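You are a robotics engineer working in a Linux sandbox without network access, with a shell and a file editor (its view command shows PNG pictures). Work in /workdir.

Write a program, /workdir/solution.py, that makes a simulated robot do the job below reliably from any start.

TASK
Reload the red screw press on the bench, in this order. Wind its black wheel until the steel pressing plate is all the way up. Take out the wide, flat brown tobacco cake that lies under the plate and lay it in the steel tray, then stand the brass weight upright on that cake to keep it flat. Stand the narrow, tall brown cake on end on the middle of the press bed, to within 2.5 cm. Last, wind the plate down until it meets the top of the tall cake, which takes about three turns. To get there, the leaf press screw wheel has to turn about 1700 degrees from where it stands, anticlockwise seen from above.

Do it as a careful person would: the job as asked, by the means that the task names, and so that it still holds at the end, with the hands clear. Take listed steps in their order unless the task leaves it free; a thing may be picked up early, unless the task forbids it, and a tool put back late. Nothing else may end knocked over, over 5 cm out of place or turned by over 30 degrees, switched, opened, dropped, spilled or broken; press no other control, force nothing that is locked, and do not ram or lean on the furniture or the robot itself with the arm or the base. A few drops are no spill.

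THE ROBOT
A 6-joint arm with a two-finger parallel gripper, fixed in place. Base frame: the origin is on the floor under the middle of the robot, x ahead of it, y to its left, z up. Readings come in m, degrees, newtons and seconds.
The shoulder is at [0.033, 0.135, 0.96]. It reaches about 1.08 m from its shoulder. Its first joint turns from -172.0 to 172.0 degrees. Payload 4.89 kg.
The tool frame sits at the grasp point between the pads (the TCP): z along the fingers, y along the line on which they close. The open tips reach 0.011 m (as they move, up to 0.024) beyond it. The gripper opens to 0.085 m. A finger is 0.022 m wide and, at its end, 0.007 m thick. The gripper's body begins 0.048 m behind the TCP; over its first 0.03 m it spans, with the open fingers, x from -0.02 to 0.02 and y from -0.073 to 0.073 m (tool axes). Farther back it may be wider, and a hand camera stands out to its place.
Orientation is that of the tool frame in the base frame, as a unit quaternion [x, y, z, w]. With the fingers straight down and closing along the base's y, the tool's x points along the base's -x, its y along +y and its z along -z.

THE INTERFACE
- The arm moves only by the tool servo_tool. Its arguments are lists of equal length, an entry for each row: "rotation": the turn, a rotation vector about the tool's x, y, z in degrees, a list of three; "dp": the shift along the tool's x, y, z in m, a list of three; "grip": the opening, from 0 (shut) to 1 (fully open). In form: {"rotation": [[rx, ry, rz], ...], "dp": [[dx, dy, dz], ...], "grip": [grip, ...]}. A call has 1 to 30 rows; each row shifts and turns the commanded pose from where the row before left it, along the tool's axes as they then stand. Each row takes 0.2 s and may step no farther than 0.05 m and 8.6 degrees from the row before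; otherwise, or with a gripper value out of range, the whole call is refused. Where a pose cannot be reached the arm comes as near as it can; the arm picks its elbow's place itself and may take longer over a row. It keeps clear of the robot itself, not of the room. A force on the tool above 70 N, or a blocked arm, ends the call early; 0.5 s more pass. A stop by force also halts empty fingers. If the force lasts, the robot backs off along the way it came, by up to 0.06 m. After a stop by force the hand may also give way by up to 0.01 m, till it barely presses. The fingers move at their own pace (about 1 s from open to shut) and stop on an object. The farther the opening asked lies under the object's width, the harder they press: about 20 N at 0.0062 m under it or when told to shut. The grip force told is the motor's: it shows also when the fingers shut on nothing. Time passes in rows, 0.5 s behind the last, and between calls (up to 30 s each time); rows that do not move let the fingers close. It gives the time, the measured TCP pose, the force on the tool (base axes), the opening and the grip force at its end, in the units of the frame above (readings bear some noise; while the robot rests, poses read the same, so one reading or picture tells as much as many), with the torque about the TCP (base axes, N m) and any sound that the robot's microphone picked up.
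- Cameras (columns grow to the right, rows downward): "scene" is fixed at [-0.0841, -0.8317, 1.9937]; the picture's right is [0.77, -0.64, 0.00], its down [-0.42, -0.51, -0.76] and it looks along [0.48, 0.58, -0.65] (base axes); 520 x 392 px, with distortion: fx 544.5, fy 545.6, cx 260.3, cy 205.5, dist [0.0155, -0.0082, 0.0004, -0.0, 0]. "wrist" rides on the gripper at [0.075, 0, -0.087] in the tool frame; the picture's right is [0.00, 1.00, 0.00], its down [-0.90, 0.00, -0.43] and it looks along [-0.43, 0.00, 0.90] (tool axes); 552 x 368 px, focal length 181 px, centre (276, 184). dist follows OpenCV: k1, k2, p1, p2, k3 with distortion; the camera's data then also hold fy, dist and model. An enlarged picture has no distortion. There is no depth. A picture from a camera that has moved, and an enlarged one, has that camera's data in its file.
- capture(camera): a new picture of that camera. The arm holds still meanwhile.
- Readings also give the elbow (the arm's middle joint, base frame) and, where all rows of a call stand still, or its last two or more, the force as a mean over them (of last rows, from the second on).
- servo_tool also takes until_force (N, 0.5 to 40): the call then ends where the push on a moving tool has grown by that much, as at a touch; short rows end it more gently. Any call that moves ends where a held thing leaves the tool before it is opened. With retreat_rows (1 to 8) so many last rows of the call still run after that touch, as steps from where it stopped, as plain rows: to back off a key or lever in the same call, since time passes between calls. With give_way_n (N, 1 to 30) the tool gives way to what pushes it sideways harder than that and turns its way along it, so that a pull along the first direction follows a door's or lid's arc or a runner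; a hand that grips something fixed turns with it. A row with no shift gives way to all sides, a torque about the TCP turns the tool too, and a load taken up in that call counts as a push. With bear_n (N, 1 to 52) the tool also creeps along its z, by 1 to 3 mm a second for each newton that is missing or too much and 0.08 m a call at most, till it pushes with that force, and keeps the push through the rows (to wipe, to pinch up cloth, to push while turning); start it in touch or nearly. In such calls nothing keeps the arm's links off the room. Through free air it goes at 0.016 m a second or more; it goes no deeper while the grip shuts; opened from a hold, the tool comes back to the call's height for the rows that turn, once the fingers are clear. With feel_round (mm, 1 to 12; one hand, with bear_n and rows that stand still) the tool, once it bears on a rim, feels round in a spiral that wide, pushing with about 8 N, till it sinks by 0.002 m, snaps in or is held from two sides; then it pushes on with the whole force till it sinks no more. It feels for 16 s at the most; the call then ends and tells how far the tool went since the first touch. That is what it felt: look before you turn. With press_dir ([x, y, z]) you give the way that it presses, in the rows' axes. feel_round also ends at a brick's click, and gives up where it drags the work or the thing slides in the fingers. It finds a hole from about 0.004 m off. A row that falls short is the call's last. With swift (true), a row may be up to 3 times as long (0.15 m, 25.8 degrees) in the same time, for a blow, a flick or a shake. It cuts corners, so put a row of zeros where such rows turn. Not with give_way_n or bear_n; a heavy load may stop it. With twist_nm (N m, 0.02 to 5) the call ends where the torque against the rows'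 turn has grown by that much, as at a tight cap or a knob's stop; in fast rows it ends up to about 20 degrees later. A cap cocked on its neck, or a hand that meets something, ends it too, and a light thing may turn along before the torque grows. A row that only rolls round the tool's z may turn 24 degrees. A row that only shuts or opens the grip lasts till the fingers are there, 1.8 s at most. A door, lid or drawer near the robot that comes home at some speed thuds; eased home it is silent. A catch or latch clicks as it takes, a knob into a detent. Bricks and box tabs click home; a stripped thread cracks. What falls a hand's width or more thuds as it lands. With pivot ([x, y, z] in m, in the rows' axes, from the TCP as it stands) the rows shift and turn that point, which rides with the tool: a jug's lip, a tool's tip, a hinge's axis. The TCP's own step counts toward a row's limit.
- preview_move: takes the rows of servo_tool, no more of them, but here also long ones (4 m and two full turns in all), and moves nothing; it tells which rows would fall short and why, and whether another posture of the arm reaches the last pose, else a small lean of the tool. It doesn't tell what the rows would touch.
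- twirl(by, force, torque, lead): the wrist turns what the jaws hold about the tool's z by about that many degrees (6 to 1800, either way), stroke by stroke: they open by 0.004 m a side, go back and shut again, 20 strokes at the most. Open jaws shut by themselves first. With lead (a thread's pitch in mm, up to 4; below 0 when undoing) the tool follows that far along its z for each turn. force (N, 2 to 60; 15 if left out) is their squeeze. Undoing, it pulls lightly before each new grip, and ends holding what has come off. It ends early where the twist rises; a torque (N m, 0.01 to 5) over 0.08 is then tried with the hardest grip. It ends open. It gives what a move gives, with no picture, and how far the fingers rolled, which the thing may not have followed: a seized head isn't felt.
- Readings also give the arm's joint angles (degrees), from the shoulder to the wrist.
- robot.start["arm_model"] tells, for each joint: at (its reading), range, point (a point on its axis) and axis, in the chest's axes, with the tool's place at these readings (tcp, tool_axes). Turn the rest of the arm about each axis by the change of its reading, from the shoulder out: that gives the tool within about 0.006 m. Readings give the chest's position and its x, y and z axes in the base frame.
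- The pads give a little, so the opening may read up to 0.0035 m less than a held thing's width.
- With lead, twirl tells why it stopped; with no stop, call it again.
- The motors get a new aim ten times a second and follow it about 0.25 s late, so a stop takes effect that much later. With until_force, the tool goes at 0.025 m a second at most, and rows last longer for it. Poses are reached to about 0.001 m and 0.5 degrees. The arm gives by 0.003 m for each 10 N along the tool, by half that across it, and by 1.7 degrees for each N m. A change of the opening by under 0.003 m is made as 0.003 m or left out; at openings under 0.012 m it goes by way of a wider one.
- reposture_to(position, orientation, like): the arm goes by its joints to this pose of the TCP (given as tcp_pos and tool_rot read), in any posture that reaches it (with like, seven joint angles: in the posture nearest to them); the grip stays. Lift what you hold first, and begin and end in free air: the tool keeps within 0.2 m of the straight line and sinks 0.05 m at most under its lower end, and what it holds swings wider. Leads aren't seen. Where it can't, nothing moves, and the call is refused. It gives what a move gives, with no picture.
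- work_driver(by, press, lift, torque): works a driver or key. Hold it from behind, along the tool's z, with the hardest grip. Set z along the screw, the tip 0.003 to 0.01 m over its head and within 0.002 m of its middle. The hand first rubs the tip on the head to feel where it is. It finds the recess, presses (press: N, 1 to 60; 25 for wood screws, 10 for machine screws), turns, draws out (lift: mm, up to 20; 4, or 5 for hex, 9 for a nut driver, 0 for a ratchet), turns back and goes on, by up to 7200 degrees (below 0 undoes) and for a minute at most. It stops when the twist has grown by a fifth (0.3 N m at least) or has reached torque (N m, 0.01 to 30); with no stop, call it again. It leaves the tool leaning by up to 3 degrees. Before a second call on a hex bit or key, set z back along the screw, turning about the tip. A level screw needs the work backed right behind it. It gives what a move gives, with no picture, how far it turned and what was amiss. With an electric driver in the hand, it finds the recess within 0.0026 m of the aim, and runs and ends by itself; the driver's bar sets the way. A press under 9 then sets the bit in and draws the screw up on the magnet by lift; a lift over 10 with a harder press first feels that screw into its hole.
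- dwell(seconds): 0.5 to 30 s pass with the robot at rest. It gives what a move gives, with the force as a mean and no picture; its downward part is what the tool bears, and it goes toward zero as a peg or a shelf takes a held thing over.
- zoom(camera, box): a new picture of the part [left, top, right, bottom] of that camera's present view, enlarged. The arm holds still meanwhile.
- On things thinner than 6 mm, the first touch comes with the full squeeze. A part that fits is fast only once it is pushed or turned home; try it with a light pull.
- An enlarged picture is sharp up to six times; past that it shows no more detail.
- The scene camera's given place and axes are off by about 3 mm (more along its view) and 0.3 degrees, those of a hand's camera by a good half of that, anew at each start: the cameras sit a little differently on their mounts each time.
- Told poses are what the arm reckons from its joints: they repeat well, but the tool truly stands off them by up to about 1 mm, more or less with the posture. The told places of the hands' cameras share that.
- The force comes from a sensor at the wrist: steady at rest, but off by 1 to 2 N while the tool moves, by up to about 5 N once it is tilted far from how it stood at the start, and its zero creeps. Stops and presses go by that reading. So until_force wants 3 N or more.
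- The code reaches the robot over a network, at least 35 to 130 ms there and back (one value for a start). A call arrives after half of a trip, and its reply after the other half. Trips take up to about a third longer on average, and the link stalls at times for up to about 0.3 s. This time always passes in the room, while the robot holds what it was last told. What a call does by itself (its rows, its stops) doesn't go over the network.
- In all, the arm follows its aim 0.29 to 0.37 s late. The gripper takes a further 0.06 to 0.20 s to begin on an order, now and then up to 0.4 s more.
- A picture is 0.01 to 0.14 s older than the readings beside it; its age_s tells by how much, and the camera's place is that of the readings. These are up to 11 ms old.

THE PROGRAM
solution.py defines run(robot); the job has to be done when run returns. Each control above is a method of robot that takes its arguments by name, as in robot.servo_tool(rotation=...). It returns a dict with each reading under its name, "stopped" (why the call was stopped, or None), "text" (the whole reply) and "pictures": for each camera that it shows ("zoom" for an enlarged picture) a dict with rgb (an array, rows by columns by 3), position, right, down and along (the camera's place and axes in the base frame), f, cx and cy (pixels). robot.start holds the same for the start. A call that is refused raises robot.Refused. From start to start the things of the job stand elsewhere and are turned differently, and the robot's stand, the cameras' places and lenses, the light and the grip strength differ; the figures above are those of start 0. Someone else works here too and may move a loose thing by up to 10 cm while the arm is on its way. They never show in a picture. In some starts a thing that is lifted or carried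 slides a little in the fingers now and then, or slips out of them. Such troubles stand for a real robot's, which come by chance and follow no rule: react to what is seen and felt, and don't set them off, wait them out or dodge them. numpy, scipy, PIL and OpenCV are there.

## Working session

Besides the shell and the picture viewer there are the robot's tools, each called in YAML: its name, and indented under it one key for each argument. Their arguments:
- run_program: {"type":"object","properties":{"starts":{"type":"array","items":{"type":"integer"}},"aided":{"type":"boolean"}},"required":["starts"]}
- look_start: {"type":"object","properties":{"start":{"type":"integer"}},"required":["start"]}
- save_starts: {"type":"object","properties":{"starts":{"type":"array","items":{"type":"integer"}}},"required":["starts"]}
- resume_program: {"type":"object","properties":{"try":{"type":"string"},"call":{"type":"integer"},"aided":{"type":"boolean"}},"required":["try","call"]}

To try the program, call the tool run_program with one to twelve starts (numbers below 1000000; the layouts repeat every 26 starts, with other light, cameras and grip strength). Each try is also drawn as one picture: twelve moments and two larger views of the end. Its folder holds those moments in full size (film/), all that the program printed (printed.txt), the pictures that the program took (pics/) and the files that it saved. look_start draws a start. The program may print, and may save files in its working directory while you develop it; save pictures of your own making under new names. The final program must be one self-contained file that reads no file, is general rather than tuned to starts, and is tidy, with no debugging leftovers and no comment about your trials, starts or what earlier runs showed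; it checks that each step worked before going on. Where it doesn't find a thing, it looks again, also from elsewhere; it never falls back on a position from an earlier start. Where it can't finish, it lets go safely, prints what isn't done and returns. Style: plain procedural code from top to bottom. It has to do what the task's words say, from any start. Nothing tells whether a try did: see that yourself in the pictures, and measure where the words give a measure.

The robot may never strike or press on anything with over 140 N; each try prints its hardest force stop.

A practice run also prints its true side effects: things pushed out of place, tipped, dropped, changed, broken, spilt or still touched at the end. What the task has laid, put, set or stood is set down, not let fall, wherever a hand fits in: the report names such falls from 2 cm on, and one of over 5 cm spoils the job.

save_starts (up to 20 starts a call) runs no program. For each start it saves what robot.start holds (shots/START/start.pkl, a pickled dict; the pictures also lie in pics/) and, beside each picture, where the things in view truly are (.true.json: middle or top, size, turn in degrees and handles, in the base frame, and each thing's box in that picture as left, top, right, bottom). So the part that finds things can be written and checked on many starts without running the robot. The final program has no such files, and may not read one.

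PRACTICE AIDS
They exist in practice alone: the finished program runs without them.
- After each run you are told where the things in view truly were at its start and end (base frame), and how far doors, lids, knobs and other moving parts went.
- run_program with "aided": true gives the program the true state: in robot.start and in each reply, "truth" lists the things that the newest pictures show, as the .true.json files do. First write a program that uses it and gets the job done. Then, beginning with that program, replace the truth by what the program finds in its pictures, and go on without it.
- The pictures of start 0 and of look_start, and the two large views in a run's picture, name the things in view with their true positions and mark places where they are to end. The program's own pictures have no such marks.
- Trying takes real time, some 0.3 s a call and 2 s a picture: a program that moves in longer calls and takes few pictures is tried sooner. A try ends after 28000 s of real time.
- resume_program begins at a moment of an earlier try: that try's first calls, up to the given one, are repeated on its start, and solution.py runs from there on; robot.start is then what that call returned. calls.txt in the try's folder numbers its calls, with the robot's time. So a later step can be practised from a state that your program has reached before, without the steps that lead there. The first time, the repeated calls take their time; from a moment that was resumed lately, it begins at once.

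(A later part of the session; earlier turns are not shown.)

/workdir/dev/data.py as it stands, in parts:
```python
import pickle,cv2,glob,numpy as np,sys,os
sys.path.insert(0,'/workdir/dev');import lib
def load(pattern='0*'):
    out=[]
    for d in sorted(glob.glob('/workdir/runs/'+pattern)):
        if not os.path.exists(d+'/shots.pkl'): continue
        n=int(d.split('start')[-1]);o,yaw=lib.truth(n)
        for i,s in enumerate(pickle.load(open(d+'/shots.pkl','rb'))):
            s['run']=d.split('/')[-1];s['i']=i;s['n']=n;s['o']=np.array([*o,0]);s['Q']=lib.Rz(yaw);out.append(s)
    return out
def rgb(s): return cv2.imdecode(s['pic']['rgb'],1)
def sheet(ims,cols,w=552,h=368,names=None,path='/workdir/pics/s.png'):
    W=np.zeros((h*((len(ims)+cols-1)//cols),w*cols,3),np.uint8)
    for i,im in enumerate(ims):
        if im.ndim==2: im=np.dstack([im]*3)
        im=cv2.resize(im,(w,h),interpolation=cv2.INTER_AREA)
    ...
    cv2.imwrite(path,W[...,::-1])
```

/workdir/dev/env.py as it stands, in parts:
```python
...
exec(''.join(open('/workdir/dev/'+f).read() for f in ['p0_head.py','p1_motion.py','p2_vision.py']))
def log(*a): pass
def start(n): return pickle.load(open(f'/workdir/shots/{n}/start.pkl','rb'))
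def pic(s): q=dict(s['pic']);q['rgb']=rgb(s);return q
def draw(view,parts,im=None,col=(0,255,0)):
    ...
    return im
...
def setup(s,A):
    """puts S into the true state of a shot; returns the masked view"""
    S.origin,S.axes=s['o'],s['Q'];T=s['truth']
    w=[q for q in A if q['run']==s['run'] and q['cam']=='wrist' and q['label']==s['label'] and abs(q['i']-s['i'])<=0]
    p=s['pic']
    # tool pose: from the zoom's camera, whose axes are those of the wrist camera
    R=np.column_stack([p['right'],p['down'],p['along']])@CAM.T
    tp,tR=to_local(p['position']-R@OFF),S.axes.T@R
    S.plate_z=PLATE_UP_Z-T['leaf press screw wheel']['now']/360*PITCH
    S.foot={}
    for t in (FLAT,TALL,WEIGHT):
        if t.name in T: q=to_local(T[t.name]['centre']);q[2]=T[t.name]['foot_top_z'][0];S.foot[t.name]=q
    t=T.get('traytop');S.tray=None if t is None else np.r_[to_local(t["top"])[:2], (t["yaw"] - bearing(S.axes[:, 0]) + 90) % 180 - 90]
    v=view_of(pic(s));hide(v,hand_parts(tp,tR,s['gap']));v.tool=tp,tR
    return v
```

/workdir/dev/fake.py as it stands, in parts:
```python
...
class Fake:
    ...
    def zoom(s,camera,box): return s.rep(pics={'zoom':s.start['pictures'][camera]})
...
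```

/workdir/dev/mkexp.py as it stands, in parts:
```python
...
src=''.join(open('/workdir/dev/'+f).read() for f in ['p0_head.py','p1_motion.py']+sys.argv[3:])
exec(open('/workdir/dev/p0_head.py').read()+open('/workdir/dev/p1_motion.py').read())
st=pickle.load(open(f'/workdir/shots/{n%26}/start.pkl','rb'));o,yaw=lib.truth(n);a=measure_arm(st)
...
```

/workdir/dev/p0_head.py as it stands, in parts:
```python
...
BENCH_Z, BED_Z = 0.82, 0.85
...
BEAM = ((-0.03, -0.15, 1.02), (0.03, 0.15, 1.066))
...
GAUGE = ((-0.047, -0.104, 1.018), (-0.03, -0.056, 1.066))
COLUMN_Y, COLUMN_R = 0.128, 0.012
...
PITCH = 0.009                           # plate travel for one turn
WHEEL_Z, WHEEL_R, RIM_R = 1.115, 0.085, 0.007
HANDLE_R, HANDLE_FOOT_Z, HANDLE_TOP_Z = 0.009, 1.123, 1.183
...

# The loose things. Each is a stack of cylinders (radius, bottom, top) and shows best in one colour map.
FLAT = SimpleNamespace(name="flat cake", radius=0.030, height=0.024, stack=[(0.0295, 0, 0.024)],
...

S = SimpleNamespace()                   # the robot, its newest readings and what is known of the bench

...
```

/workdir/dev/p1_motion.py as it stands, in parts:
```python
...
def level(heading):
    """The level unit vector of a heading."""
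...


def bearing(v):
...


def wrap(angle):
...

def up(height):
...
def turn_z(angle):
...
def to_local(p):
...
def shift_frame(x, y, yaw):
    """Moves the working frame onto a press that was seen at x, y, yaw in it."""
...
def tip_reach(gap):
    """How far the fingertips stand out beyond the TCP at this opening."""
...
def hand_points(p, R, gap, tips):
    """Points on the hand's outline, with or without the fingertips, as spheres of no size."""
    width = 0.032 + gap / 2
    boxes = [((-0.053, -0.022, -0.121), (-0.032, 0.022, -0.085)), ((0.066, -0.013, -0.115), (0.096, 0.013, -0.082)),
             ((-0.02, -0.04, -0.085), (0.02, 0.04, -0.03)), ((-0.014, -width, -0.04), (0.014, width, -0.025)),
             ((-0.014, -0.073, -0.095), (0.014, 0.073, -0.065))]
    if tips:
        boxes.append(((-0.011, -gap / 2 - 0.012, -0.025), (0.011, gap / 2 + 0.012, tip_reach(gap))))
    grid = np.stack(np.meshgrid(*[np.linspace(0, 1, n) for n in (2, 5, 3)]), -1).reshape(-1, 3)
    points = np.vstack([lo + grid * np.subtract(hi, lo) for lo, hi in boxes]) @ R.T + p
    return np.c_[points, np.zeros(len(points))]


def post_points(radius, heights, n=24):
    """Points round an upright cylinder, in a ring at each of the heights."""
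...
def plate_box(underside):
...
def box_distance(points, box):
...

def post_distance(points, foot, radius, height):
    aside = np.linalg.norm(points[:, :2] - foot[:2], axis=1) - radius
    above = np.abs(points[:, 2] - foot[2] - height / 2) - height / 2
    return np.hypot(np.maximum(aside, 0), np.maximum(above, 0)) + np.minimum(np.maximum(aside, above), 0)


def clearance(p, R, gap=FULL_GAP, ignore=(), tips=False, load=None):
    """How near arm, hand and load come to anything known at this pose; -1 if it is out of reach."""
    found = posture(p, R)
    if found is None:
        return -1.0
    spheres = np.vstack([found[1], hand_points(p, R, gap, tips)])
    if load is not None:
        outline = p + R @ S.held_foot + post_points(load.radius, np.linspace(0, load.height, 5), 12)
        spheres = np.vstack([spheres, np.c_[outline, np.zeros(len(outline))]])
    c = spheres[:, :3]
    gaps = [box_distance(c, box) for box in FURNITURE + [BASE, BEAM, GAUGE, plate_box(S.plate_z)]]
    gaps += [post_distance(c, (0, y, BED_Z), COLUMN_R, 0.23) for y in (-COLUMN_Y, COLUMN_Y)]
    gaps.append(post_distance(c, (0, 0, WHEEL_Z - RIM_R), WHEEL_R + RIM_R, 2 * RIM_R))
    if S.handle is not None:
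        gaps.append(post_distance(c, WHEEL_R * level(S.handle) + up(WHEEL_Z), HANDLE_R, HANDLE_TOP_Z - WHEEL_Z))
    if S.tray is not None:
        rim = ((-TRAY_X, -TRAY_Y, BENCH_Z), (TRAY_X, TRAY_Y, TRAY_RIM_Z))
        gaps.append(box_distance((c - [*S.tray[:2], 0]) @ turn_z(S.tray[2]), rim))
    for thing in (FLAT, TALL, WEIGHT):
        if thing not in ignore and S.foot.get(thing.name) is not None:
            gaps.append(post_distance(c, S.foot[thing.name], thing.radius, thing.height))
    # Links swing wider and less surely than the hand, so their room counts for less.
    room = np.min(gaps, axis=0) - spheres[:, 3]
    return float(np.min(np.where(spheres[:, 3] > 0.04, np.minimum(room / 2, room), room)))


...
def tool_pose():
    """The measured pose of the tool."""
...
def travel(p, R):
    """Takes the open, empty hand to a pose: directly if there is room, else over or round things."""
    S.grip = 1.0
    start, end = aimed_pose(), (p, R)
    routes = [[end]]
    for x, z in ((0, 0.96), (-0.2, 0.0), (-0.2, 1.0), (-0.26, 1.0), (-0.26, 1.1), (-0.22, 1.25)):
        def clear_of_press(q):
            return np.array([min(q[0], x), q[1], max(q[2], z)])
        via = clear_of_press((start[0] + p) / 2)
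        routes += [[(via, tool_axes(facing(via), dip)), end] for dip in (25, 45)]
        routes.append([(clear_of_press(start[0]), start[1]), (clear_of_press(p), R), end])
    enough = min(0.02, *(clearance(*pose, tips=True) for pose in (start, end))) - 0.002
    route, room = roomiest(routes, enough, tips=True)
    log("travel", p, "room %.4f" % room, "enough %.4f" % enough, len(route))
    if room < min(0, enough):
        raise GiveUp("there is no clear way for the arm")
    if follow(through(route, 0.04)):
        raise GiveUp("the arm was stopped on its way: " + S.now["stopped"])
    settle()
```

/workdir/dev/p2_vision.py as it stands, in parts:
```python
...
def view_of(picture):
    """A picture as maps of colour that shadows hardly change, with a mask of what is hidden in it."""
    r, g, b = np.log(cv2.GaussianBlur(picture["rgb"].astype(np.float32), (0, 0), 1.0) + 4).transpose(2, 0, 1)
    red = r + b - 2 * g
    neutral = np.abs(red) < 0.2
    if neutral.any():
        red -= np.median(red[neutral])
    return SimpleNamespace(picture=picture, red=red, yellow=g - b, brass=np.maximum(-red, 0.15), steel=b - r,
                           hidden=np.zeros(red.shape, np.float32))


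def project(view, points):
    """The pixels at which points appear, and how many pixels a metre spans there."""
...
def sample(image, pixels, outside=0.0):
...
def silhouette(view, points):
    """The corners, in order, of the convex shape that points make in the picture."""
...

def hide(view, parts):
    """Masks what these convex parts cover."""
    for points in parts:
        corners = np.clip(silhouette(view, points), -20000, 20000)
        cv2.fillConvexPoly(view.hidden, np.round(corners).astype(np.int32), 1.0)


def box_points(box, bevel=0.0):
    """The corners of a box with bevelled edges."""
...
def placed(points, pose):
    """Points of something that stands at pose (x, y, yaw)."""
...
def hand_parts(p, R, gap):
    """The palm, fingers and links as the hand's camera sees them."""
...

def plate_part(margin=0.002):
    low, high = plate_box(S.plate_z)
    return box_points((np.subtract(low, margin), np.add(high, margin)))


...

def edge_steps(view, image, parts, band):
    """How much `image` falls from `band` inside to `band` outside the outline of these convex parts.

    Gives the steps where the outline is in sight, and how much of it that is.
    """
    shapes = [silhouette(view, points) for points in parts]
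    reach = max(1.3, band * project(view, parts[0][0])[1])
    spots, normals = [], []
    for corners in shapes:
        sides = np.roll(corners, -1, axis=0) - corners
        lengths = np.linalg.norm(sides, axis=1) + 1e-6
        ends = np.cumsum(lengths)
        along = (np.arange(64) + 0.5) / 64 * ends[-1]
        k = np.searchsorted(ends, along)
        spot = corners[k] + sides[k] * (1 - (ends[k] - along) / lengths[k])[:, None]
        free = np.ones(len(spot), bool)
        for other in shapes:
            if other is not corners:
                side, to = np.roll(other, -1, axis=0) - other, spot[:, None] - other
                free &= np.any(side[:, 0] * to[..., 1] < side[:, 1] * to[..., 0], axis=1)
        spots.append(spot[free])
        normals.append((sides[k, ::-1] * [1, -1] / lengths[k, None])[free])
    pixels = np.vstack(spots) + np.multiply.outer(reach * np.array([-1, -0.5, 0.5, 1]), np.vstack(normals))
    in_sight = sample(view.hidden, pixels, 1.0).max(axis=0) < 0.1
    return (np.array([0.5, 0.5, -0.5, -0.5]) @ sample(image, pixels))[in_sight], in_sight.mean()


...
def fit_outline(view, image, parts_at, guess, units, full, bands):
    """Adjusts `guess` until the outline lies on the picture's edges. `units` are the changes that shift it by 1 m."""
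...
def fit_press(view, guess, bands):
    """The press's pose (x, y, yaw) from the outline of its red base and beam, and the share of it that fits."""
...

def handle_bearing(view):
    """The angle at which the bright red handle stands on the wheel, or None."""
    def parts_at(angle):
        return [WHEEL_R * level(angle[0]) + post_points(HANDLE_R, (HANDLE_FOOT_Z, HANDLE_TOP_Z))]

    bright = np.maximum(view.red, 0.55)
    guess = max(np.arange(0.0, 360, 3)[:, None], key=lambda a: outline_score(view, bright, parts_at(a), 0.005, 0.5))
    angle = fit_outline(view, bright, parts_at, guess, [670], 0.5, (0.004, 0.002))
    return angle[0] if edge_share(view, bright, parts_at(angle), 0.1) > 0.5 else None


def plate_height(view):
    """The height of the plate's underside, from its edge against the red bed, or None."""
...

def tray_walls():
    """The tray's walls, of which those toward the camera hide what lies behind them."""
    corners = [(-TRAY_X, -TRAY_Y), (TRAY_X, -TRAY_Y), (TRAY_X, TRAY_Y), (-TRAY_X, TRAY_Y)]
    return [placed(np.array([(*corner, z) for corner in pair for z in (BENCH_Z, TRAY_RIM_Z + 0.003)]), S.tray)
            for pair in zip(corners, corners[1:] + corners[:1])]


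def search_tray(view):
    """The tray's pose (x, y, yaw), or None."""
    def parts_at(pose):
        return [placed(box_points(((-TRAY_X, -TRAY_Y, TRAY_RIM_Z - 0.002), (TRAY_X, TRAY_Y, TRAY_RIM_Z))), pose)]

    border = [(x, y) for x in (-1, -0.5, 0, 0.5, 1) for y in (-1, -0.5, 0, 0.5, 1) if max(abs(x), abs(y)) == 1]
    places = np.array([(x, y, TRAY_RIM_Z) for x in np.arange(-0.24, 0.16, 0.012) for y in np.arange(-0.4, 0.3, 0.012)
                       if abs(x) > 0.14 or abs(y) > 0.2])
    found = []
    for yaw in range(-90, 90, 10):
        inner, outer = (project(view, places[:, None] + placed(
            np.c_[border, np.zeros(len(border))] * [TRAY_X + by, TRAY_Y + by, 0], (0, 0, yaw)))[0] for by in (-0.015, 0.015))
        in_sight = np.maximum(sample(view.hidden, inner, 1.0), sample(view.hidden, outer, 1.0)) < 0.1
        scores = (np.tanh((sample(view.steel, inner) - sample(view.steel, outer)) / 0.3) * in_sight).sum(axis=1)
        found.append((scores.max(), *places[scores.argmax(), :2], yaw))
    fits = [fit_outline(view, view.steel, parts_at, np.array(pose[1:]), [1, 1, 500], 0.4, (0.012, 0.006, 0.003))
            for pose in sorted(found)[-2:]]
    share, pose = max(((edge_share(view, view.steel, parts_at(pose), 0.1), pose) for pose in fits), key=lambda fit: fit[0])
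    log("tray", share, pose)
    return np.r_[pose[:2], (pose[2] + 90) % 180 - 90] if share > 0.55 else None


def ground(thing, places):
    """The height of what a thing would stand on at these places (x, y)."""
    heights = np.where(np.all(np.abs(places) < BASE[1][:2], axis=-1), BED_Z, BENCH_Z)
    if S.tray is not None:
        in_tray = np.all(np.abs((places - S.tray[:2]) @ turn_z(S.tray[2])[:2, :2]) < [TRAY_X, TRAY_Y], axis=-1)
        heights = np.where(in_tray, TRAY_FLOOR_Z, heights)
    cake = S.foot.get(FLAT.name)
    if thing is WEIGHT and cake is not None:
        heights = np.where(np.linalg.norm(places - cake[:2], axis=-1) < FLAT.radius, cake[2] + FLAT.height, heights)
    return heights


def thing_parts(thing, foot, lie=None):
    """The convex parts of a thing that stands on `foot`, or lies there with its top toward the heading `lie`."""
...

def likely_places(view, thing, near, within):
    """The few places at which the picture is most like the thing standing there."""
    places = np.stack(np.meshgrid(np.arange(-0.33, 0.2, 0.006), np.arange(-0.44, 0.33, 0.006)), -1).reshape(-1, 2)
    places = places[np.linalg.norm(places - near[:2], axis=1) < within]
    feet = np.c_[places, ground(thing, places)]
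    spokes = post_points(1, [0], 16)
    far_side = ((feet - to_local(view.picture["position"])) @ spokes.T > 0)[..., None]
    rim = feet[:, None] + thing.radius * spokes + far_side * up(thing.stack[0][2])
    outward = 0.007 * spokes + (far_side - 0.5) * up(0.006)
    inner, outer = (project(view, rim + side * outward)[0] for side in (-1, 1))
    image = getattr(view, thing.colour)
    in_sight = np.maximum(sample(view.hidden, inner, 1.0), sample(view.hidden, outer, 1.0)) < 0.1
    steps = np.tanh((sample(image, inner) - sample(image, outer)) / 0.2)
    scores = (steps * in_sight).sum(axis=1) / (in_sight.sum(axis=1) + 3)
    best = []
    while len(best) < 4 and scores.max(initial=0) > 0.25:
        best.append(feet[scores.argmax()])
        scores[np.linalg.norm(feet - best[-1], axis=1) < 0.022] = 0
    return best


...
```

```bash
cd /workdir; cp -r dev /tmp/dev_aided_backup; python3 - <<'E'
h=open('dev/p0_head.py').read()
a=h.index('# The loose things.');b=h.index('S = SimpleNamespace()')
h=h[:a]+'''# The loose things, each a stack of cylinders (radius, bottom, top). The fingertips grip it grip_z over its foot.
FLAT = SimpleNamespace(name="flat cake", radius=0.030, height=0.024, grip_z=0.005, dip=43,
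                       stack=[(0.0295, 0, 0.024)])
TALL = SimpleNamespace(name="tall cake", radius=0.019, height=0.045, grip_z=0.007, dip=33,
                       stack=[(0.0187, 0, 0.045)])
WEIGHT = SimpleNamespace(name="weight", radius=0.021, height=0.061, grip_z=0.008, dip=38,
                         stack=[(0.0202, 0, 0.038), (0.0108, 0.038, 0.0605)])
THINGS = FLAT, TALL, WEIGHT
TRAY_X, TRAY_Y, TRAY_FLOOR_Z, TRAY_RIM_Z = 0.10, 0.07, 0.824, 0.85

# The hand. "Dip" is how far the fingers point below level, "heading" where they point in plan.
FULL_GAP = 0.085
CRANK_DIP, CRANK_Z = 20, 1.165
LOW_DIP = 18                            # to reach under the plate
DOORSTEP = np.array([-0.06, 0.0, BED_Z])  # on the bed, where both dips fit: the grip is changed here
# Places and dips from which the hand's camera sees the bench.
OVERVIEW, FRONT = ((-0.33, -0.06, 1.0), 48), ((-0.21, 0, 0.94), LOW_DIP)
VIEWPOINTS = [OVERVIEW, FRONT, ((-0.23, 0, 0.915), 15), ((-0.22, -0.26, 1.0), 45), ((-0.3, 0.14, 1.0), 45)]

'''+h[b:]
h=h.replace('''WHEEL_Z, WHEEL_R''','''TURN_UP = 1700                          # from where the wheel stands to that stop
WHEEL_Z, WHEEL_R''')
open('dev/p0_head.py','w').write(h)

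m=open('dev/p1_motion.py').read()
m=m.replace('''    """Points on the hand's outline, with or without the fingertips, as spheres of no size."""''','''    """Points on the hand's outline, with or without the lower edge of the fingertips, as spheres of no size."""''')
m=m.replace('''             ((-0.014, -0.073, -0.095), (0.014, 0.073, -0.065))]
    if tips:
        boxes.append(((-0.011, -gap / 2 - 0.012, -0.025), (0.011, gap / 2 + 0.012, tip_reach(gap))))
''','''             ((-0.014, -0.073, -0.095), (0.014, 0.073, -0.065)),
             ((-0.011 * tips, -gap / 2 - 0.012, -0.025), (0.011, gap / 2 + 0.012, tip_reach(gap)))]
''')
m=m.replace('''    gaps.append(post_distance(c, (0, 0, WHEEL_Z - RIM_R), WHEEL_R + RIM_R, 2 * RIM_R))
    if S.handle is not None:
        gaps.append(post_distance(c, WHEEL_R * level(S.handle) + up(WHEEL_Z), HANDLE_R, HANDLE_TOP_Z - WHEEL_Z))
    if S.tray is not None:
        rim = ((-TRAY_X, -TRAY_Y, BENCH_Z), (TRAY_X, TRAY_Y, TRAY_RIM_Z))
        gaps.append(box_distance((c - [*S.tray[:2], 0]) @ turn_z(S.tray[2]), rim))
    for thing in (FLAT, TALL, WEIGHT):
        if thing not in ignore and S.foot.get(thing.name) is not None:
''','''    gaps.append(post_distance(c, (0, 0, WHEEL_Z), WHEEL_R + HANDLE_R, HANDLE_TOP_Z - WHEEL_Z))
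    if S.tray is not None:
        gaps.append(corner_distance(np.abs(beyond_tray(c)) - 0.006, c[:, 2] - TRAY_RIM_Z))
    for thing in THINGS:
        if thing is not ignore and thing.name in S.foot:
''')
m=m.replace('ignore=(), tips','ignore=None, tips')
m=m.replace('''def post_distance(points, foot, radius, height):
    aside = np.linalg.norm(points[:, :2] - foot[:2], axis=1) - radius
    above = np.abs(points[:, 2] - foot[2] - height / 2) - height / 2
    return np.hypot(np.maximum(aside, 0), np.maximum(above, 0)) + np.minimum(np.maximum(aside, above), 0)
''','''def corner_distance(aside, above):
    return np.hypot(np.maximum(aside, 0), np.maximum(above, 0)) + np.minimum(np.maximum(aside, above), 0)


def post_distance(points, foot, radius, height):
    aside = np.linalg.norm(points[:, :2] - foot[:2], axis=1) - radius
    return corner_distance(aside, np.abs(points[:, 2] - foot[2] - height / 2) - height / 2)


def beyond_tray(points):
    """How far points lie outside the tray's walls in plan; below zero within them."""
    over = np.abs((points[..., :2] - S.tray[:2]) @ turn_z(S.tray[2])[:2, :2]) - [TRAY_X, TRAY_Y]
    return corner_distance(over[..., 0], over[..., 1])
''')
m=m.replace('''    log("travel", p, "room %.4f" % room, "enough %.4f" % enough, len(route))
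''','''    if room < enough: log("travel", p, "room %.4f" % room, "enough %.4f" % enough, len(route))
''')
open('dev/p1_motion.py','w').write(m)

h=open('dev/p0_head.py').read()
h=h.replace('WHEEL_Z, WHEEL_R, RIM_R = 1.115, 0.085, 0.007','WHEEL_Z, WHEEL_R = 1.108, 0.085         # the rim\'s underside, and the radius on which the handle stands')
open('dev/p0_head.py','w').write(h)

v=open('dev/p2_vision.py').read()
v=v.replace('''    return SimpleNamespace(picture=picture, red=red, yellow=g - b, brass=np.maximum(-red, 0.15), steel=b - r,
                           hidden=np.zeros(red.shape, np.float32))''','''    return SimpleNamespace(picture=picture, red=red, yellow=g - b, steel=b - r, hidden=np.zeros_like(red))''')
v=v.replace('''def hide(view, parts):
    """Masks what these convex parts cover."""
    for points in parts:
        corners = np.clip(silhouette(view, points), -20000, 20000)
        cv2.fillConvexPoly(view.hidden, np.round(corners).astype(np.int32), 1.0)
''','''def masked(view, parts):
    """The view with all that these convex parts cover hidden as well."""
    hidden = view.hidden.copy()
    for points in parts:
        corners = np.clip(silhouette(view, points), -20000, 20000)
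        cv2.fillConvexPoly(hidden, np.round(corners).astype(np.int32), 1.0)
    return SimpleNamespace(**{**vars(view), "hidden": hidden})
''')
a=v.index('def plate_part');b=v.index('def edge_steps')
v=v[:a]+'''def press_parts(margin):
    """The plate, the gauge and the columns, a margin larger than they are."""
    boxes = [(np.subtract(low, margin), np.add(high, margin)) for low, high in (plate_box(S.plate_z), GAUGE)]
    column = post_points(COLUMN_R + margin, (BED_Z, BEAM[0][2]), 8)
    return [box_points(box) for box in boxes] + [column + [0, y, 0] for y in (-COLUMN_Y, COLUMN_Y)]


def look(around=None, size=0.1):
    """A view from the hand's camera, if asked enlarged to `size` round a point. Hand and load are masked in it."""
    p, R = tool_pose()
    camera = S.camera
    middle = half = camera.frame / 2
    if around is not None:
        seen = ((around - p) @ R - camera.place) @ camera.axes
        depth = max(seen[2], 0.02)
        half = half * np.clip(camera.f * size / depth / half[1], 1 / 6, 1)
        middle = np.clip(middle + camera.f * seen[:2] / depth, half, camera.frame - half)
    box = [int(v) for v in (*(middle - half), *(middle + half))]
    parts = hand_parts(p, R, S.now["finger_gap"])
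    if S.held is not None:
        parts.append(p + R @ S.held_foot + post_points(S.held.radius + 0.004, (0, S.held.height + 0.004)))
    return masked(view_of(S.robot.zoom(camera="wrist", box=box)["pictures"]["zoom"]), parts)


'''+v[b:]
v=v.replace('''def handle_bearing(view):''','''def confirm_press(view):
    """Tells whether the press is seen where it is thought to be, and corrects that place."""
    pose, share = fit_press(masked(view, press_parts(0.006)), (0, 0, 0), (0.008, 0.004, 0.002))
    log("press", pose * [1000, 1000, 1], "%.2f" % share)
    if share > 0.6:
        shift_frame(*pose)
    return share > 0.6


def handle_bearing(view):''')
a=v.index('def tray_walls');b=v.index('def search_tray')
v=v[:a]+v[b:]
v=v.replace('''    log("tray", share, pose)
''','''    log("tray", "%.2f" % share, pose)
''')
v=v.replace('''        in_tray = np.all(np.abs((places - S.tray[:2]) @ turn_z(S.tray[2])[:2, :2]) < [TRAY_X, TRAY_Y], axis=-1)
        heights = np.where(in_tray, TRAY_FLOOR_Z, heights)''','''        heights = np.where(beyond_tray(places) < 0, TRAY_FLOOR_Z, heights)''')
a=v.index('def likely_places')
v=v[:a]+'''def in_the_way(view, thing):
    """What may hide a thing: parts of the press, the tray's walls toward the camera, and the weight."""
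    parts = press_parts(0.002)
    if S.tray is not None:
        camera = (to_local(view.picture["position"]) - [*S.tray[:2], 0]) @ turn_z(S.tray[2])
        corners = box_points(((-TRAY_X, -TRAY_Y, BENCH_Z), (TRAY_X, TRAY_Y, TRAY_RIM_Z + 0.003)))
        for k, half in enumerate((TRAY_X, TRAY_Y)):
            if abs(camera[k]) > half:
                parts.append(placed(corners[corners[:, k] * camera[k] > 0], S.tray))
    if thing is not WEIGHT and WEIGHT.name in S.foot:
        parts += [S.foot[WEIGHT.name] + post_points(r + 0.003, (low, high + 0.003)) for r, low, high in WEIGHT.stack]
    return parts


def colour_map(view, thing):
    """The map in which a thing stands out: cakes are yellower than the bench, and brass is the opposite of red."""
    return np.maximum(-view.red, 0.08) if thing is WEIGHT else np.maximum(view.yellow, S.bench_yellow)


def likely_places(view, image, thing, near, within):
    """The few places at which the picture is most like the thing standing there."""
    places = np.stack(np.meshgrid(np.arange(-0.33, 0.2, 0.006), np.arange(-0.44, 0.33, 0.006)), -1).reshape(-1, 2)
    places = places[np.linalg.norm(places - near[:2], axis=1) < within]
    feet = np.c_[places, ground(thing, places)]
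    spokes = post_points(1, [0], 16)
    far_side = ((feet - to_local(view.picture["position"])) @ spokes.T > 0)[..., None]
    rim = feet[:, None] + thing.radius * spokes + far_side * up(thing.stack[0][2])
    outward = 0.007 * spokes + (far_side - 0.5) * up(0.006)
    inner, outer = (project(view, rim + side * outward)[0] for side in (-1, 1))
    in_sight = np.maximum(sample(view.hidden, inner, 1.0), sample(view.hidden, outer, 1.0)) < 0.1
    steps = np.tanh((sample(image, inner) - sample(image, outer)) / 0.2)
    scores = (steps * in_sight).sum(axis=1) / (in_sight.sum(axis=1) + 3)
    best = []
    while len(best) < 4 and scores.max(initial=0) > 0.2:
        best.append(feet[scores.argmax()])
        scores[np.linalg.norm(feet - best[-1], axis=1) < 0.022] = 0
    return best


def plausible(view, thing, foot):
    """Tells whether what is seen at a place is of the thing's own stuff, and is not the flat cake instead."""
    cake = S.foot.get(FLAT.name)
    if thing is not FLAT and cake is not None and post_distance(foot[None] + up(0.01), cake, 0.04, FLAT.height)[0] < 0:
        return False
    pixels = project(view, foot + post_points(0.5 * thing.radius, (0.3 * thing.height, 0.6 * thing.height)))[0]
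    redness = sample(view.red, pixels)[sample(view.hidden, pixels, 1.0) < 0.1]
    redness = np.median(redness) if len(redness) else 0.0
    return redness < -0.28 if thing is WEIGHT else redness > -0.38


def sight(view, thing, near=up(0), within=1.0):
    """Looks for a thing within some distance of a place. Tells whether it was seen, and notes where it stands."""
    view = masked(view, in_the_way(view, thing))
    image, best = colour_map(view, thing), (0.0, None)
    for guess in likely_places(view, image, thing, near, within):
        def parts_at(place):
            return thing_parts(thing, np.r_[place, guess[2]])

        foot = np.r_[fit_outline(view, image, parts_at, guess[:2], [1, 1], 0.3, (0.005, 0.002)), guess[2]]
        steps, in_sight = edge_steps(view, image, parts_at(foot[:2]), 0.0025)
        expected = np.linalg.norm(foot - near) < 0.008
        if in_sight > (0.12 if expected else 0.3) and plausible(view, thing, foot):
            share = np.mean(steps > 0.06)
            if share > 0.75 and share + in_sight / 2 > best[0]:
                best = share + in_sight / 2, foot, share, in_sight
    log_sight(thing, best)
    if best[1] is not None:
        S.foot[thing.name] = best[1]
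    return best[1] is not None
'''
open('dev/p2_vision.py','w').write(v)
e=open('dev/env.py').read()
e=e.replace("v=view_of(pic(s));hide(v,hand_parts(tp,tR,s['gap']))","v=masked(view_of(pic(s)),hand_parts(tp,tR,s['gap']))").replace("def log(*a): pass","def log(*a): pass\ndef log_sight(t,b): S.last=b")
open('dev/env.py','w').write(e)
E
cat > /tmp/t9.py <<'E'
exec(open('/workdir/dev/env.py').read())
A=load('00[89]*');ims=[];names=[];BY={}
for s in A:
    if s['label']=='survey' and s['run'] not in BY:
        v=setup(s,A);pts=np.array([(x,y,BENCH_Z) for x in np.arange(-0.2,-0.11,0.01) for y in np.arange(-0.2,0.2,0.02)]);BY[s['run']]=np.median(sample(v.yellow,project(v,pts)[0]))
print(BY);st={}
for s in A:
    w=s['label'].split(' ',1)
    if w[0] in('at','near','find'): things=[t for t in (FLAT,TALL,WEIGHT) if t.name==w[1]]
    elif s['label']=='survey' : things=[FLAT,TALL,WEIGHT]
    elif s['label'] in('plate',): things=[FLAT]
    elif s['label'] in('loaded','end'): things=[TALL]
    else: continue
    for th in things:
        v=setup(s,A);S.bench_yellow=BY[s['run']];f=S.foot[th.name].copy()
        ok=sight(v,th,f if w[0]=='near' else up(0),1.0)
        if not ok: print('MISS',s['n'],s['i'],s['label'],th.name,f)
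        else:
            e=(S.foot[th.name]-f)*1000;st.setdefault(th.name,[]).append([*e,*S.last[2:]])
            if np.linalg.norm(e)>4.5 or S.last[2]<0.85: print('  ',s['n'],s['i'],s['label'],th.name,e.round(1),np.round(S.last[2:],2))
for k in st: print(k,len(st[k]),np.mean(st[k],0).round(2),np.std(st[k],0).round(2))
def log(*a): print(*a,end=' ')
for s in A:
    if s['label'] in('survey','tray') and s['i']<20:
        v=setup(s,A);T=S.tray
        if s['label']=='tray': v=masked(v,[S.foot['flat cake']+post_points(0.034,(0,0.028))])
        t0=time.time();r=search_tray(masked(v,press_parts(0.004)));print(s['n'],s['label'],None if r is None else ((r-T)*[1000,1000,1]).round(1),'%.1f'%(time.time()-t0))
for lab in('lookout','handle','plate','end'):
  for s in A:
    if s['label']==lab and s['cam']=='zoom':
        v=setup(s,A);o=S.origin.copy();shift_frame(0.005,-0.004,1);confirm_press(v);print(lab,s['n'],((S.origin-o)@s['Q']*1000).round(1),round(bearing((s['Q'].T@S.axes)[:,0]),2),end=' ')
        if lab=='handle':
            a=handle_bearing(v);print('h',None if a is None else round(wrap(a-(1710-s['truth']['leaf press screw wheel']['now'])),1),end='')
        if lab in('plate','end'): print('p%.1f'%(1000*(plate_height(v)-S.plate_z)),end='')
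        print()
E
python3 /tmp/t9.py
```

```text
{'008_start20': np.float32(0.28818935), '009_start0': np.float32(0.25088143), '009_start1': np.float32(0.22801581), '009_start11': np.float32(0.2603597), '009_start13': np.float32(0.24647284), '009_start2': np.float32(0.19333765), '009_start22': np.float32(0.22572999), '009_start7': np.float32(0.27767676), '009_start9': np.float32(0.30518442)}
MISS 20 4 survey flat cake [0.   0.   0.85]
MISS 20 5 survey flat cake [0.   0.   0.85]
MISS 20 25 survey flat cake [-0.05  -0.27   0.824]
MISS 20 26 survey flat cake [-0.05  -0.27   0.824]
MISS 20 38 near tall cake tall cake [-0.226  0.021  0.82 ]
MISS 20 42 near tall cake tall cake [-0.06  0.    0.85]
MISS 0 9 near flat cake flat cake [ 0.041 -0.049  0.85 ]
MISS 0 10 find flat cake flat cake [ 0.041 -0.049  0.85 ]
MISS 1 15 find flat cake flat cake [-0.05  -0.27   0.824]
MISS 1 16 survey flat cake [-0.05  -0.27   0.824]
MISS 1 24 near weight weight [-0.065 -0.265  0.848]
MISS 1 28 survey flat cake [-0.05  -0.27   0.824]
MISS 1 34 near tall cake tall cake [-0.061  0.001  0.85 ]
MISS 1 35 find tall cake tall cake [0.   0.   0.85]
MISS 1 39 survey flat cake [-0.05  -0.27   0.824]
MISS 1 39 survey tall cake [0.   0.   0.85]
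   11 6 plate flat cake [-1.3 -1.7  0. ] [0.81 0.73]
MISS 11 7 survey tall cake [-0.2192  0.0198  0.82  ]
MISS 11 10 find flat cake flat cake [-0.0587 -0.0007  0.85  ]
   11 12 near flat cake flat cake [ 0.5 -0.7  0. ] [0.84 0.67]
MISS 11 15 find flat cake flat cake [-0.0495 -0.2701  0.824 ]
MISS 11 16 survey flat cake [-0.0495 -0.2701  0.824 ]
   11 16 survey tall cake [-1.5 -1.6  0. ] [0.84 1.  ]
MISS 11 19 at flat cake flat cake [-0.0495 -0.2701  0.824 ]
MISS 11 22 survey flat cake [-0.0488 -0.2694  0.824 ]
   11 22 survey weight [-6.5  0.9  0. ] [0.96 1.  ]
   11 23 at tall cake tall cake [-1.6 -0.9  0. ] [0.83 1.  ]
MISS 11 24 near tall cake tall cake [-0.2192  0.0198  0.82  ]
   11 26 find tall cake tall cake [ 0.1 -0.1  0. ] [0.75 0.89]
MISS 11 27 at tall cake tall cake [-0.0608 -0.      0.85  ]
MISS 11 28 near tall cake tall cake [-0.0608 -0.      0.85  ]
MISS 11 33 survey flat cake [-0.0488 -0.2694  0.824 ]
MISS 11 33 survey tall cake [0.   0.   0.85]
   11 33 survey weight [-7.2  1.3  0. ] [0.91 1.  ]
   13 6 plate flat cake [-2.2  0.4  0. ] [0.81 0.75]
MISS 13 15 find flat cake flat cake [-0.0495 -0.2701  0.824 ]
MISS 13 16 survey flat cake [-0.0495 -0.2701  0.824 ]
MISS 13 19 at flat cake flat cake [-0.0495 -0.2701  0.824 ]
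MISS 13 22 survey flat cake [-0.0495 -0.2701  0.824 ]
   13 22 survey weight [-4.6  2.3  0. ] [0.97 1.  ]
   13 24 near tall cake tall cake [-0.6  0.5  0. ] [0.78 1.  ]
MISS 13 27 at tall cake tall cake [-0.0601  0.0007  0.85  ]
MISS 13 28 near tall cake tall cake [-0.0601  0.0007  0.85  ]
MISS 13 33 survey flat cake [-0.0495 -0.2701  0.824 ]
MISS 13 33 survey tall cake [0.0007 0.0007 0.85  ]
   13 33 survey weight [-4.1  1.9  0. ] [0.97 1.  ]
   2 5 survey tall cake [-1.3 -0.9  0. ] [0.84 1.  ]
   2 6 plate flat cake [-0.1  0.1  0. ] [0.83 0.72]
MISS 2 7 survey flat cake [0.   0.   0.85]
   2 7 survey tall cake [-1.3 -0.7  0. ] [0.81 1.  ]
MISS 2 9 near flat cake flat cake [0.0544 0.0375 0.85  ]
MISS 2 10 find flat cake flat cake [0.0544 0.0375 0.85  ]
MISS 22 15 find flat cake flat cake [-0.0474 -0.2708  0.824 ]
MISS 22 16 survey flat cake [-0.0474 -0.2708  0.824 ]
   22 19 at flat cake flat cake [-2.5  0.9  0. ] [0.78 0.7 ]
MISS 22 22 survey flat cake [-0.0474 -0.2708  0.824 ]
MISS 22 31 near tall cake tall cake [-0.0672  0.0148  0.85  ]
MISS 22 32 find tall cake tall cake [ 0.0014 -0.      0.85  ]
   22 33 loaded tall cake [ 4.6 -1.6  0. ] [1.   0.72]
MISS 22 36 survey flat cake [-0.0474 -0.2708  0.824 ]
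MISS 22 36 survey tall cake [ 0.0014 -0.      0.85  ]
MISS 7 15 find flat cake flat cake [-0.05  -0.271  0.824]
MISS 7 16 survey flat cake [-0.05  -0.271  0.824]
   7 19 at flat cake flat cake [-2.5  1.4  0. ] [0.82 0.7 ]
MISS 7 22 survey flat cake [-0.05  -0.271  0.824]
MISS 7 31 near tall cake tall cake [-0.059 -0.001  0.85 ]
MISS 7 32 find tall cake tall cake [0.   0.   0.85]
MISS 7 36 survey flat cake [-0.05  -0.271  0.824]
MISS 7 36 survey tall cake [0.   0.   0.85]
   9 5 survey flat cake [4.6 0.1 0. ] [1.   0.55]
   9 6 plate flat cake [ 4.8 -0.6  0. ] [1.   0.69]
   9 7 survey flat cake [ 4.5 -0.1  0. ] [1.   0.55]
MISS 9 9 near flat cake flat cake [0.   0.   0.85]
   9 15 find flat cake flat cake [ 0.7 -1.   0. ] [0.8 1. ]
MISS 9 16 survey flat cake [-0.0495 -0.2701  0.824 ]
MISS 9 22 survey flat cake [-0.0495 -0.2701  0.824 ]
MISS 9 29 find tall cake tall cake [-0.0007  0.0007  0.85  ]
   9 30 loaded tall cake [ 6.7 -0.3  0. ] [1.   0.72]
   9 32 end tall cake [6.5 0.2 0. ] [1.   0.33]
MISS 9 33 survey flat cake [-0.0495 -0.2701  0.824 ]
MISS 9 33 survey tall cake [-0.0007  0.0007  0.85  ]
tall cake 75 [ 0.36 -1.06  0.    0.97  0.89] [2.04 0.68 0.   0.06 0.22]
weight 62 [-0.13 -0.65  0.    0.99  0.98] [2.3  0.98 0.   0.03 0.07]
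flat cake 65 [ 0.62 -0.77  0.    0.96  0.61] [1.9  0.89 0.   0.06 0.2 ]
tray 0.98 [-0.0337 -0.2678 -0.1919] 20 survey [-3.7  2.2 -0.2] 0.2
tray 0.95 [-0.0335 -0.2677 -0.1957] 20 survey [-3.5  2.3 -0.2] 0.2
tray 0.98 [-0.0338 -0.2678 -0.2435] 20 survey [-3.8  2.2 -0.2] 0.2
tray 0.95 [-0.0338 -0.268  -0.2451] 20 survey [-3.8  2.  -0.2] 0.2
tray 0.90 [-0.0298 -0.2725 -0.156 ] 0 survey [ 0.2 -2.5 -0.2] 0.2
tray 0.92 [-0.0302 -0.272  -0.1698] 0 survey [-0.2 -2.  -0.2] 0.2
tray 0.80 [-0.031  -0.2704 -0.0515] 1 survey [-1.  -0.4 -0.1] 0.2
tray 0.78 [-0.0313 -0.2702 -0.1953] 1 survey [-1.3 -0.2 -0.2] 0.2
tray 1.00 [-0.0298 -0.2706 -0.4658] 1 tray [ 0.2 -0.6 -0.5] 0.2
tray 0.84 [-0.0317 -0.2706 -0.1167] 1 survey [-1.7 -0.6 -0.1] 0.2
tray 0.88 [-0.036  -0.2691 -0.2883] 11 survey [-6.3  1.  -0.3] 0.2
tray 0.98 [-0.0358 -0.2691 -0.4127] 11 survey [-6.1  1.  -0.4] 0.2
tray 0.93 [-0.0317 -0.2701 -0.7054] 11 tray [-2.  -0.  -0.7] 0.2
tray 0.78 [-0.0363 -0.2691 -0.393 ] 11 survey [-6.6  1.  -0.4] 0.2
tray 0.88 [-0.0358 -0.268   0.0523] 13 survey [-5.4  1.4  0.1] 0.2
tray 0.98 [-0.0352 -0.2676  0.2801] 13 survey [-4.8  1.8  0.3] 0.2
tray 1.00 [-0.0332 -0.2693 -0.1085] 13 tray [-2.8  0.1 -0.1] 0.2
tray 0.98 [-0.0354 -0.2679  0.2152] 13 survey [-5.   1.5  0.2] 0.2
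tray 0.88 [-0.0344 -0.2666 -0.0511] 2 survey [-4.   2.8 -0.1] 0.2
tray 0.71 [-0.0359 -0.2664  0.2011] 2 survey [-5.5  3.   0.2] 0.2
tray 0.96 [-0.0307 -0.2707  0.0188] 22 survey [-1.  -0.6  0. ] 0.2
tray 0.98 [-0.0314 -0.271  -0.0521] 22 survey [-1.7 -0.9 -0.1] 0.2
tray 1.00 [-0.0297 -0.2713 -0.497 ] 22 tray [ 0.  -1.2 -0.5] 0.2
tray 0.94 [-0.0316 -0.2711  0.0524] 22 survey [-1.9 -1.   0.1] 0.3
tray 0.76 [-0.0307 -0.2693 -0.1366] 7 survey [-0.7  0.7 -0.1] 0.3
tray 0.96 [-0.0312 -0.2693 -0.0138] 7 survey [-1.2  0.7 -0. ] 0.3
tray 1.00 [-0.0292 -0.27   -0.2202] 7 tray [ 0.8 -0.  -0.2] 0.3
tray 0.92 [-0.031  -0.2691  0.0582] 7 survey [-1.   0.9  0.1] 0.4
tray 0.98 [-0.0279 -0.271  -0.0422] 9 survey [ 1.8 -0.9 -0. ] 0.3
tray 1.00 [-0.028  -0.2711  0.0301] 9 survey [ 1.7 -1.   0. ] 0.3
tray 1.00 [-0.0282 -0.2709 -0.0038] 9 tray [ 1.5 -0.8 -0. ] 0.3
tray 0.88 [-0.0274 -0.2707  0.2163] 9 survey [ 2.3 -0.6  0.2] 0.3
press [-4.049   4.6978 -1.2519] 0.82 lookout 20 [0.9 0.6 0. ] -0.25 
press [-2.3965 -0.8359 -1.2298] 0.81 lookout 0 [ 2.6 -4.9  0. ] -0.23 
press [-4.3078  2.9661 -1.167 ] 0.86 lookout 1 [ 0.6 -1.1  0. ] -0.17 
press [-5.2753  3.4531 -1.3891] 0.76 lookout 11 [-0.3 -0.6  0. ] -0.39 
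press [-7.7145  3.6593 -1.0193] 0.81 lookout 13 [-2.8 -0.5  0. ] -0.02 
press [-4.779   4.2205 -1.1336] 0.78 lookout 2 [0.1 0.1 0. ] -0.13 
press [-2.3693  2.0496 -1.0246] 0.80 lookout 22 [ 2.6 -2.   0. ] -0.02 
press [-2.6751  3.2931 -0.8762] 0.80 lookout 7 [ 2.3 -0.8  0. ] 0.12 
press [-1.24    3.4873 -0.8522] 0.78 lookout 9 [ 3.7 -0.5  0. ] 0.15 
press [-6.1272  2.7845 -1.5704] 0.50 handle 20 [ 5. -4.  0.] 1.0 h 3.0
press [-6.2047  2.017  -1.4998] 0.68 handle 20 [-1.2 -2.1  0. ] -0.5 h -3.0
press [-4.0247  1.914  -1.1048] 0.47 handle 0 [ 5. -4.  0.] 1.0 h -0.7
press [-4.6352  1.1045 -1.2469] 0.65 handle 1 [ 0.3 -3.   0. ] -0.25 h 0.9
press [-4.6116  2.6055 -1.3007] 0.69 handle 1 [ 0.3 -1.5  0. ] -0.3 h -1.1
press [-6.7556  6.1078 -1.7569] 0.46 handle 11 [ 5. -4.  0.] 1.0 h 1.1
press [-6.6792  5.2727 -1.7872] 0.59 handle 11 [ 5. -4.  0.] 1.0 h 3.8
press [-8.9587  2.887  -1.1614] 0.62 handle 13 [-4.  -1.3  0. ] -0.16 h 1.0
press [-8.3535  2.4324 -1.0951] 0.70 handle 13 [-3.4 -1.7  0. ] -0.1 h -1.4
press [-6.2995  2.6799 -1.3243] 0.59 handle 2 [ 5. -4.  0.] 1.0 h 2.4
press [-3.0626  1.626  -1.0404] 0.67 handle 22 [ 1.9 -2.4  0. ] -0.04 h 0.7
press [-3.0948  2.2808 -1.1365] 0.74 handle 22 [ 1.9 -1.8  0. ] -0.14 h -1.8
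press [-4.0587  2.6217 -1.068 ] 0.53 handle 7 [ 5. -4.  0.] 1.0 h 1.8
press [-4.387   1.1247 -1.1439] 0.62 handle 7 [ 0.6 -3.   0. ] -0.14 h 7.5
press [-1.5967  4.2788 -0.7951] 0.65 handle 9 [3.3 0.3 0. ] 0.2 h -0.0
press [-1.1466  4.8119 -0.9142] 0.71 handle 9 [3.8 0.8 0. ] 0.09 h -1.2
press [-3.1609  3.4778 -1.625 ] 0.00 plate 20 [ 5. -4.  0.] 1.0 p-3.0
press [-4.2479  1.0035 -0.9041] 1.00 plate 0 [ 0.7 -3.1  0. ] 0.1 p1.0
press [-4.7823  2.995  -1.2673] 1.00 plate 1 [ 0.2 -1.1  0. ] -0.27 p1.0
press [-6.6928  2.195  -1.7647] 1.00 plate 11 [-1.7 -1.9  0. ] -0.76 p-0.5
press [-8.1939  4.1858 -0.987 ] 1.00 plate 13 [-3.3  0.   0. ] 0.01 p0.5
press [-6.1546  4.0534 -1.2397] 1.00 plate 2 [-1.2 -0.1  0. ] -0.24 p-0.0
press [-3.6427  1.4204 -0.9905] 1.00 plate 22 [ 1.3 -2.6  0. ] 0.01 p1.0
press [-4.3243  3.5555 -0.923 ] 1.00 plate 7 [ 0.6 -0.5  0. ] 0.08 p1.0
press [-2.1592  3.4657 -0.656 ] 1.00 plate 9 [ 2.8 -0.6  0. ] 0.34 p2.0
press [-5.254   2.7199 -1.1627] 1.00 end 1 [-0.3 -1.4  0. ] -0.16 p1.4
press [-7.4008  2.4981 -1.6382] 0.97 end 11 [-2.4 -1.6  0. ] -0.64 p-0.1
press [-8.6976  3.9948 -0.8613] 1.00 end 13 [-3.8 -0.2  0. ] 0.14 p0.9
press [-3.9928  2.0606 -0.9051] 1.00 end 22 [ 1. -2.  0.] 0.09 p1.4
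press [-5.0635  3.8309 -0.8591] 1.00 end 7 [-0.1 -0.3  0. ] 0.14 p1.4
press [-2.6681  4.8633 -0.602 ] 0.88 end 9 [2.2 0.8 0. ] 0.4 p1.9
```

```bash
cd /workdir; cat > /tmp/t13.py <<'E'
exec(open('/workdir/dev/env.py').read())
A=load('00[89]*');ims=[];names=[];BY={}
for s in A:
    if s['label']=='survey' and s['run'] not in BY:
        v=setup(s,A);pts=np.array([(x,y,BENCH_Z) for x in np.arange(-0.2,-0.11,0.01) for y in np.arange(-0.2,0.2,0.02)]);BY[s['run']]=np.median(sample(v.yellow,project(v,pts)[0]))
for n,i,th in [(1,15,FLAT),(11,7,TALL),(11,10,FLAT),(11,27,TALL),(13,19,FLAT),(1,35,TALL),(7,22,FLAT),(13,33,TALL)]:
    s=[s for s in A if s['n']==n and s['i']==i][0];v=setup(s,A);S.bench_yellow=BY[s['run']];f=S.foot[th.name]
    v=masked(v,in_the_way(v,th));im=colour_map(v,th)
    g=np.r_[fit_outline(v,im,lambda p:thing_parts(th,np.r_[p,f[2]]),f[:2],[1,1],0.3,(0.005,0.002)),f[2]]
    steps,vis=edge_steps(v,im,thing_parts(th,g),0.0025);print(n,i,'%.2f'%S.bench_yellow,(g-f).round(4),vis,np.percentile(steps,[10,25,50,75]).round(2),plausible(v,th,g),len(likely_places(v,im,th,f,0.02)))
    c,sc=project(v,f+up(0.015));r=int(sc*0.06);x,y=c.astype(int)
    for J in (draw(v,thing_parts(th,g)),np.dstack([np.clip(v.yellow*300,0,255),np.clip(v.yellow*300,0,255),np.maximum(np.clip(v.yellow*300,0,255),v.hidden*120)]).astype(np.uint8)):
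        ims.append(J[max(0,y-r):y+r,max(0,x-r):x+r].copy());names.append((n,i))
sheet(ims,4,380,380,names)
E
python3 /tmp/t13.py
```

```text
1 15 0.23 [-0.0019 -0.0009  0.    ] 1.0 [0.   0.04 0.17 0.22] True 1
11 7 0.26 [-0.0006 -0.0011  0.    ] 1.0 [0.02 0.05 0.11 0.16] True 1
11 10 0.26 [-0.0004 -0.0009  0.    ] 1.0 [0.   0.   0.23 0.31] True 1
11 27 0.26 [-0.0003 -0.0005  0.    ] 1.0 [0.   0.   0.3  0.33] True 1
13 19 0.25 [-0.0056  0.0025  0.    ] 0.65625 [0.   0.04 0.22 0.29] True 1
1 35 0.23 [ 0.0016 -0.0009  0.    ] 0.28125 [0.3  0.31 0.36 0.37] True 1
7 22 0.28 [ 0.005  -0.0014  0.    ] 0.625 [0.   0.   0.12 0.16] True 1
13 33 0.25 [-0.0018  0.0005  0.    ] 0.09375 [0.11 0.12 0.13 0.14] True 1
```

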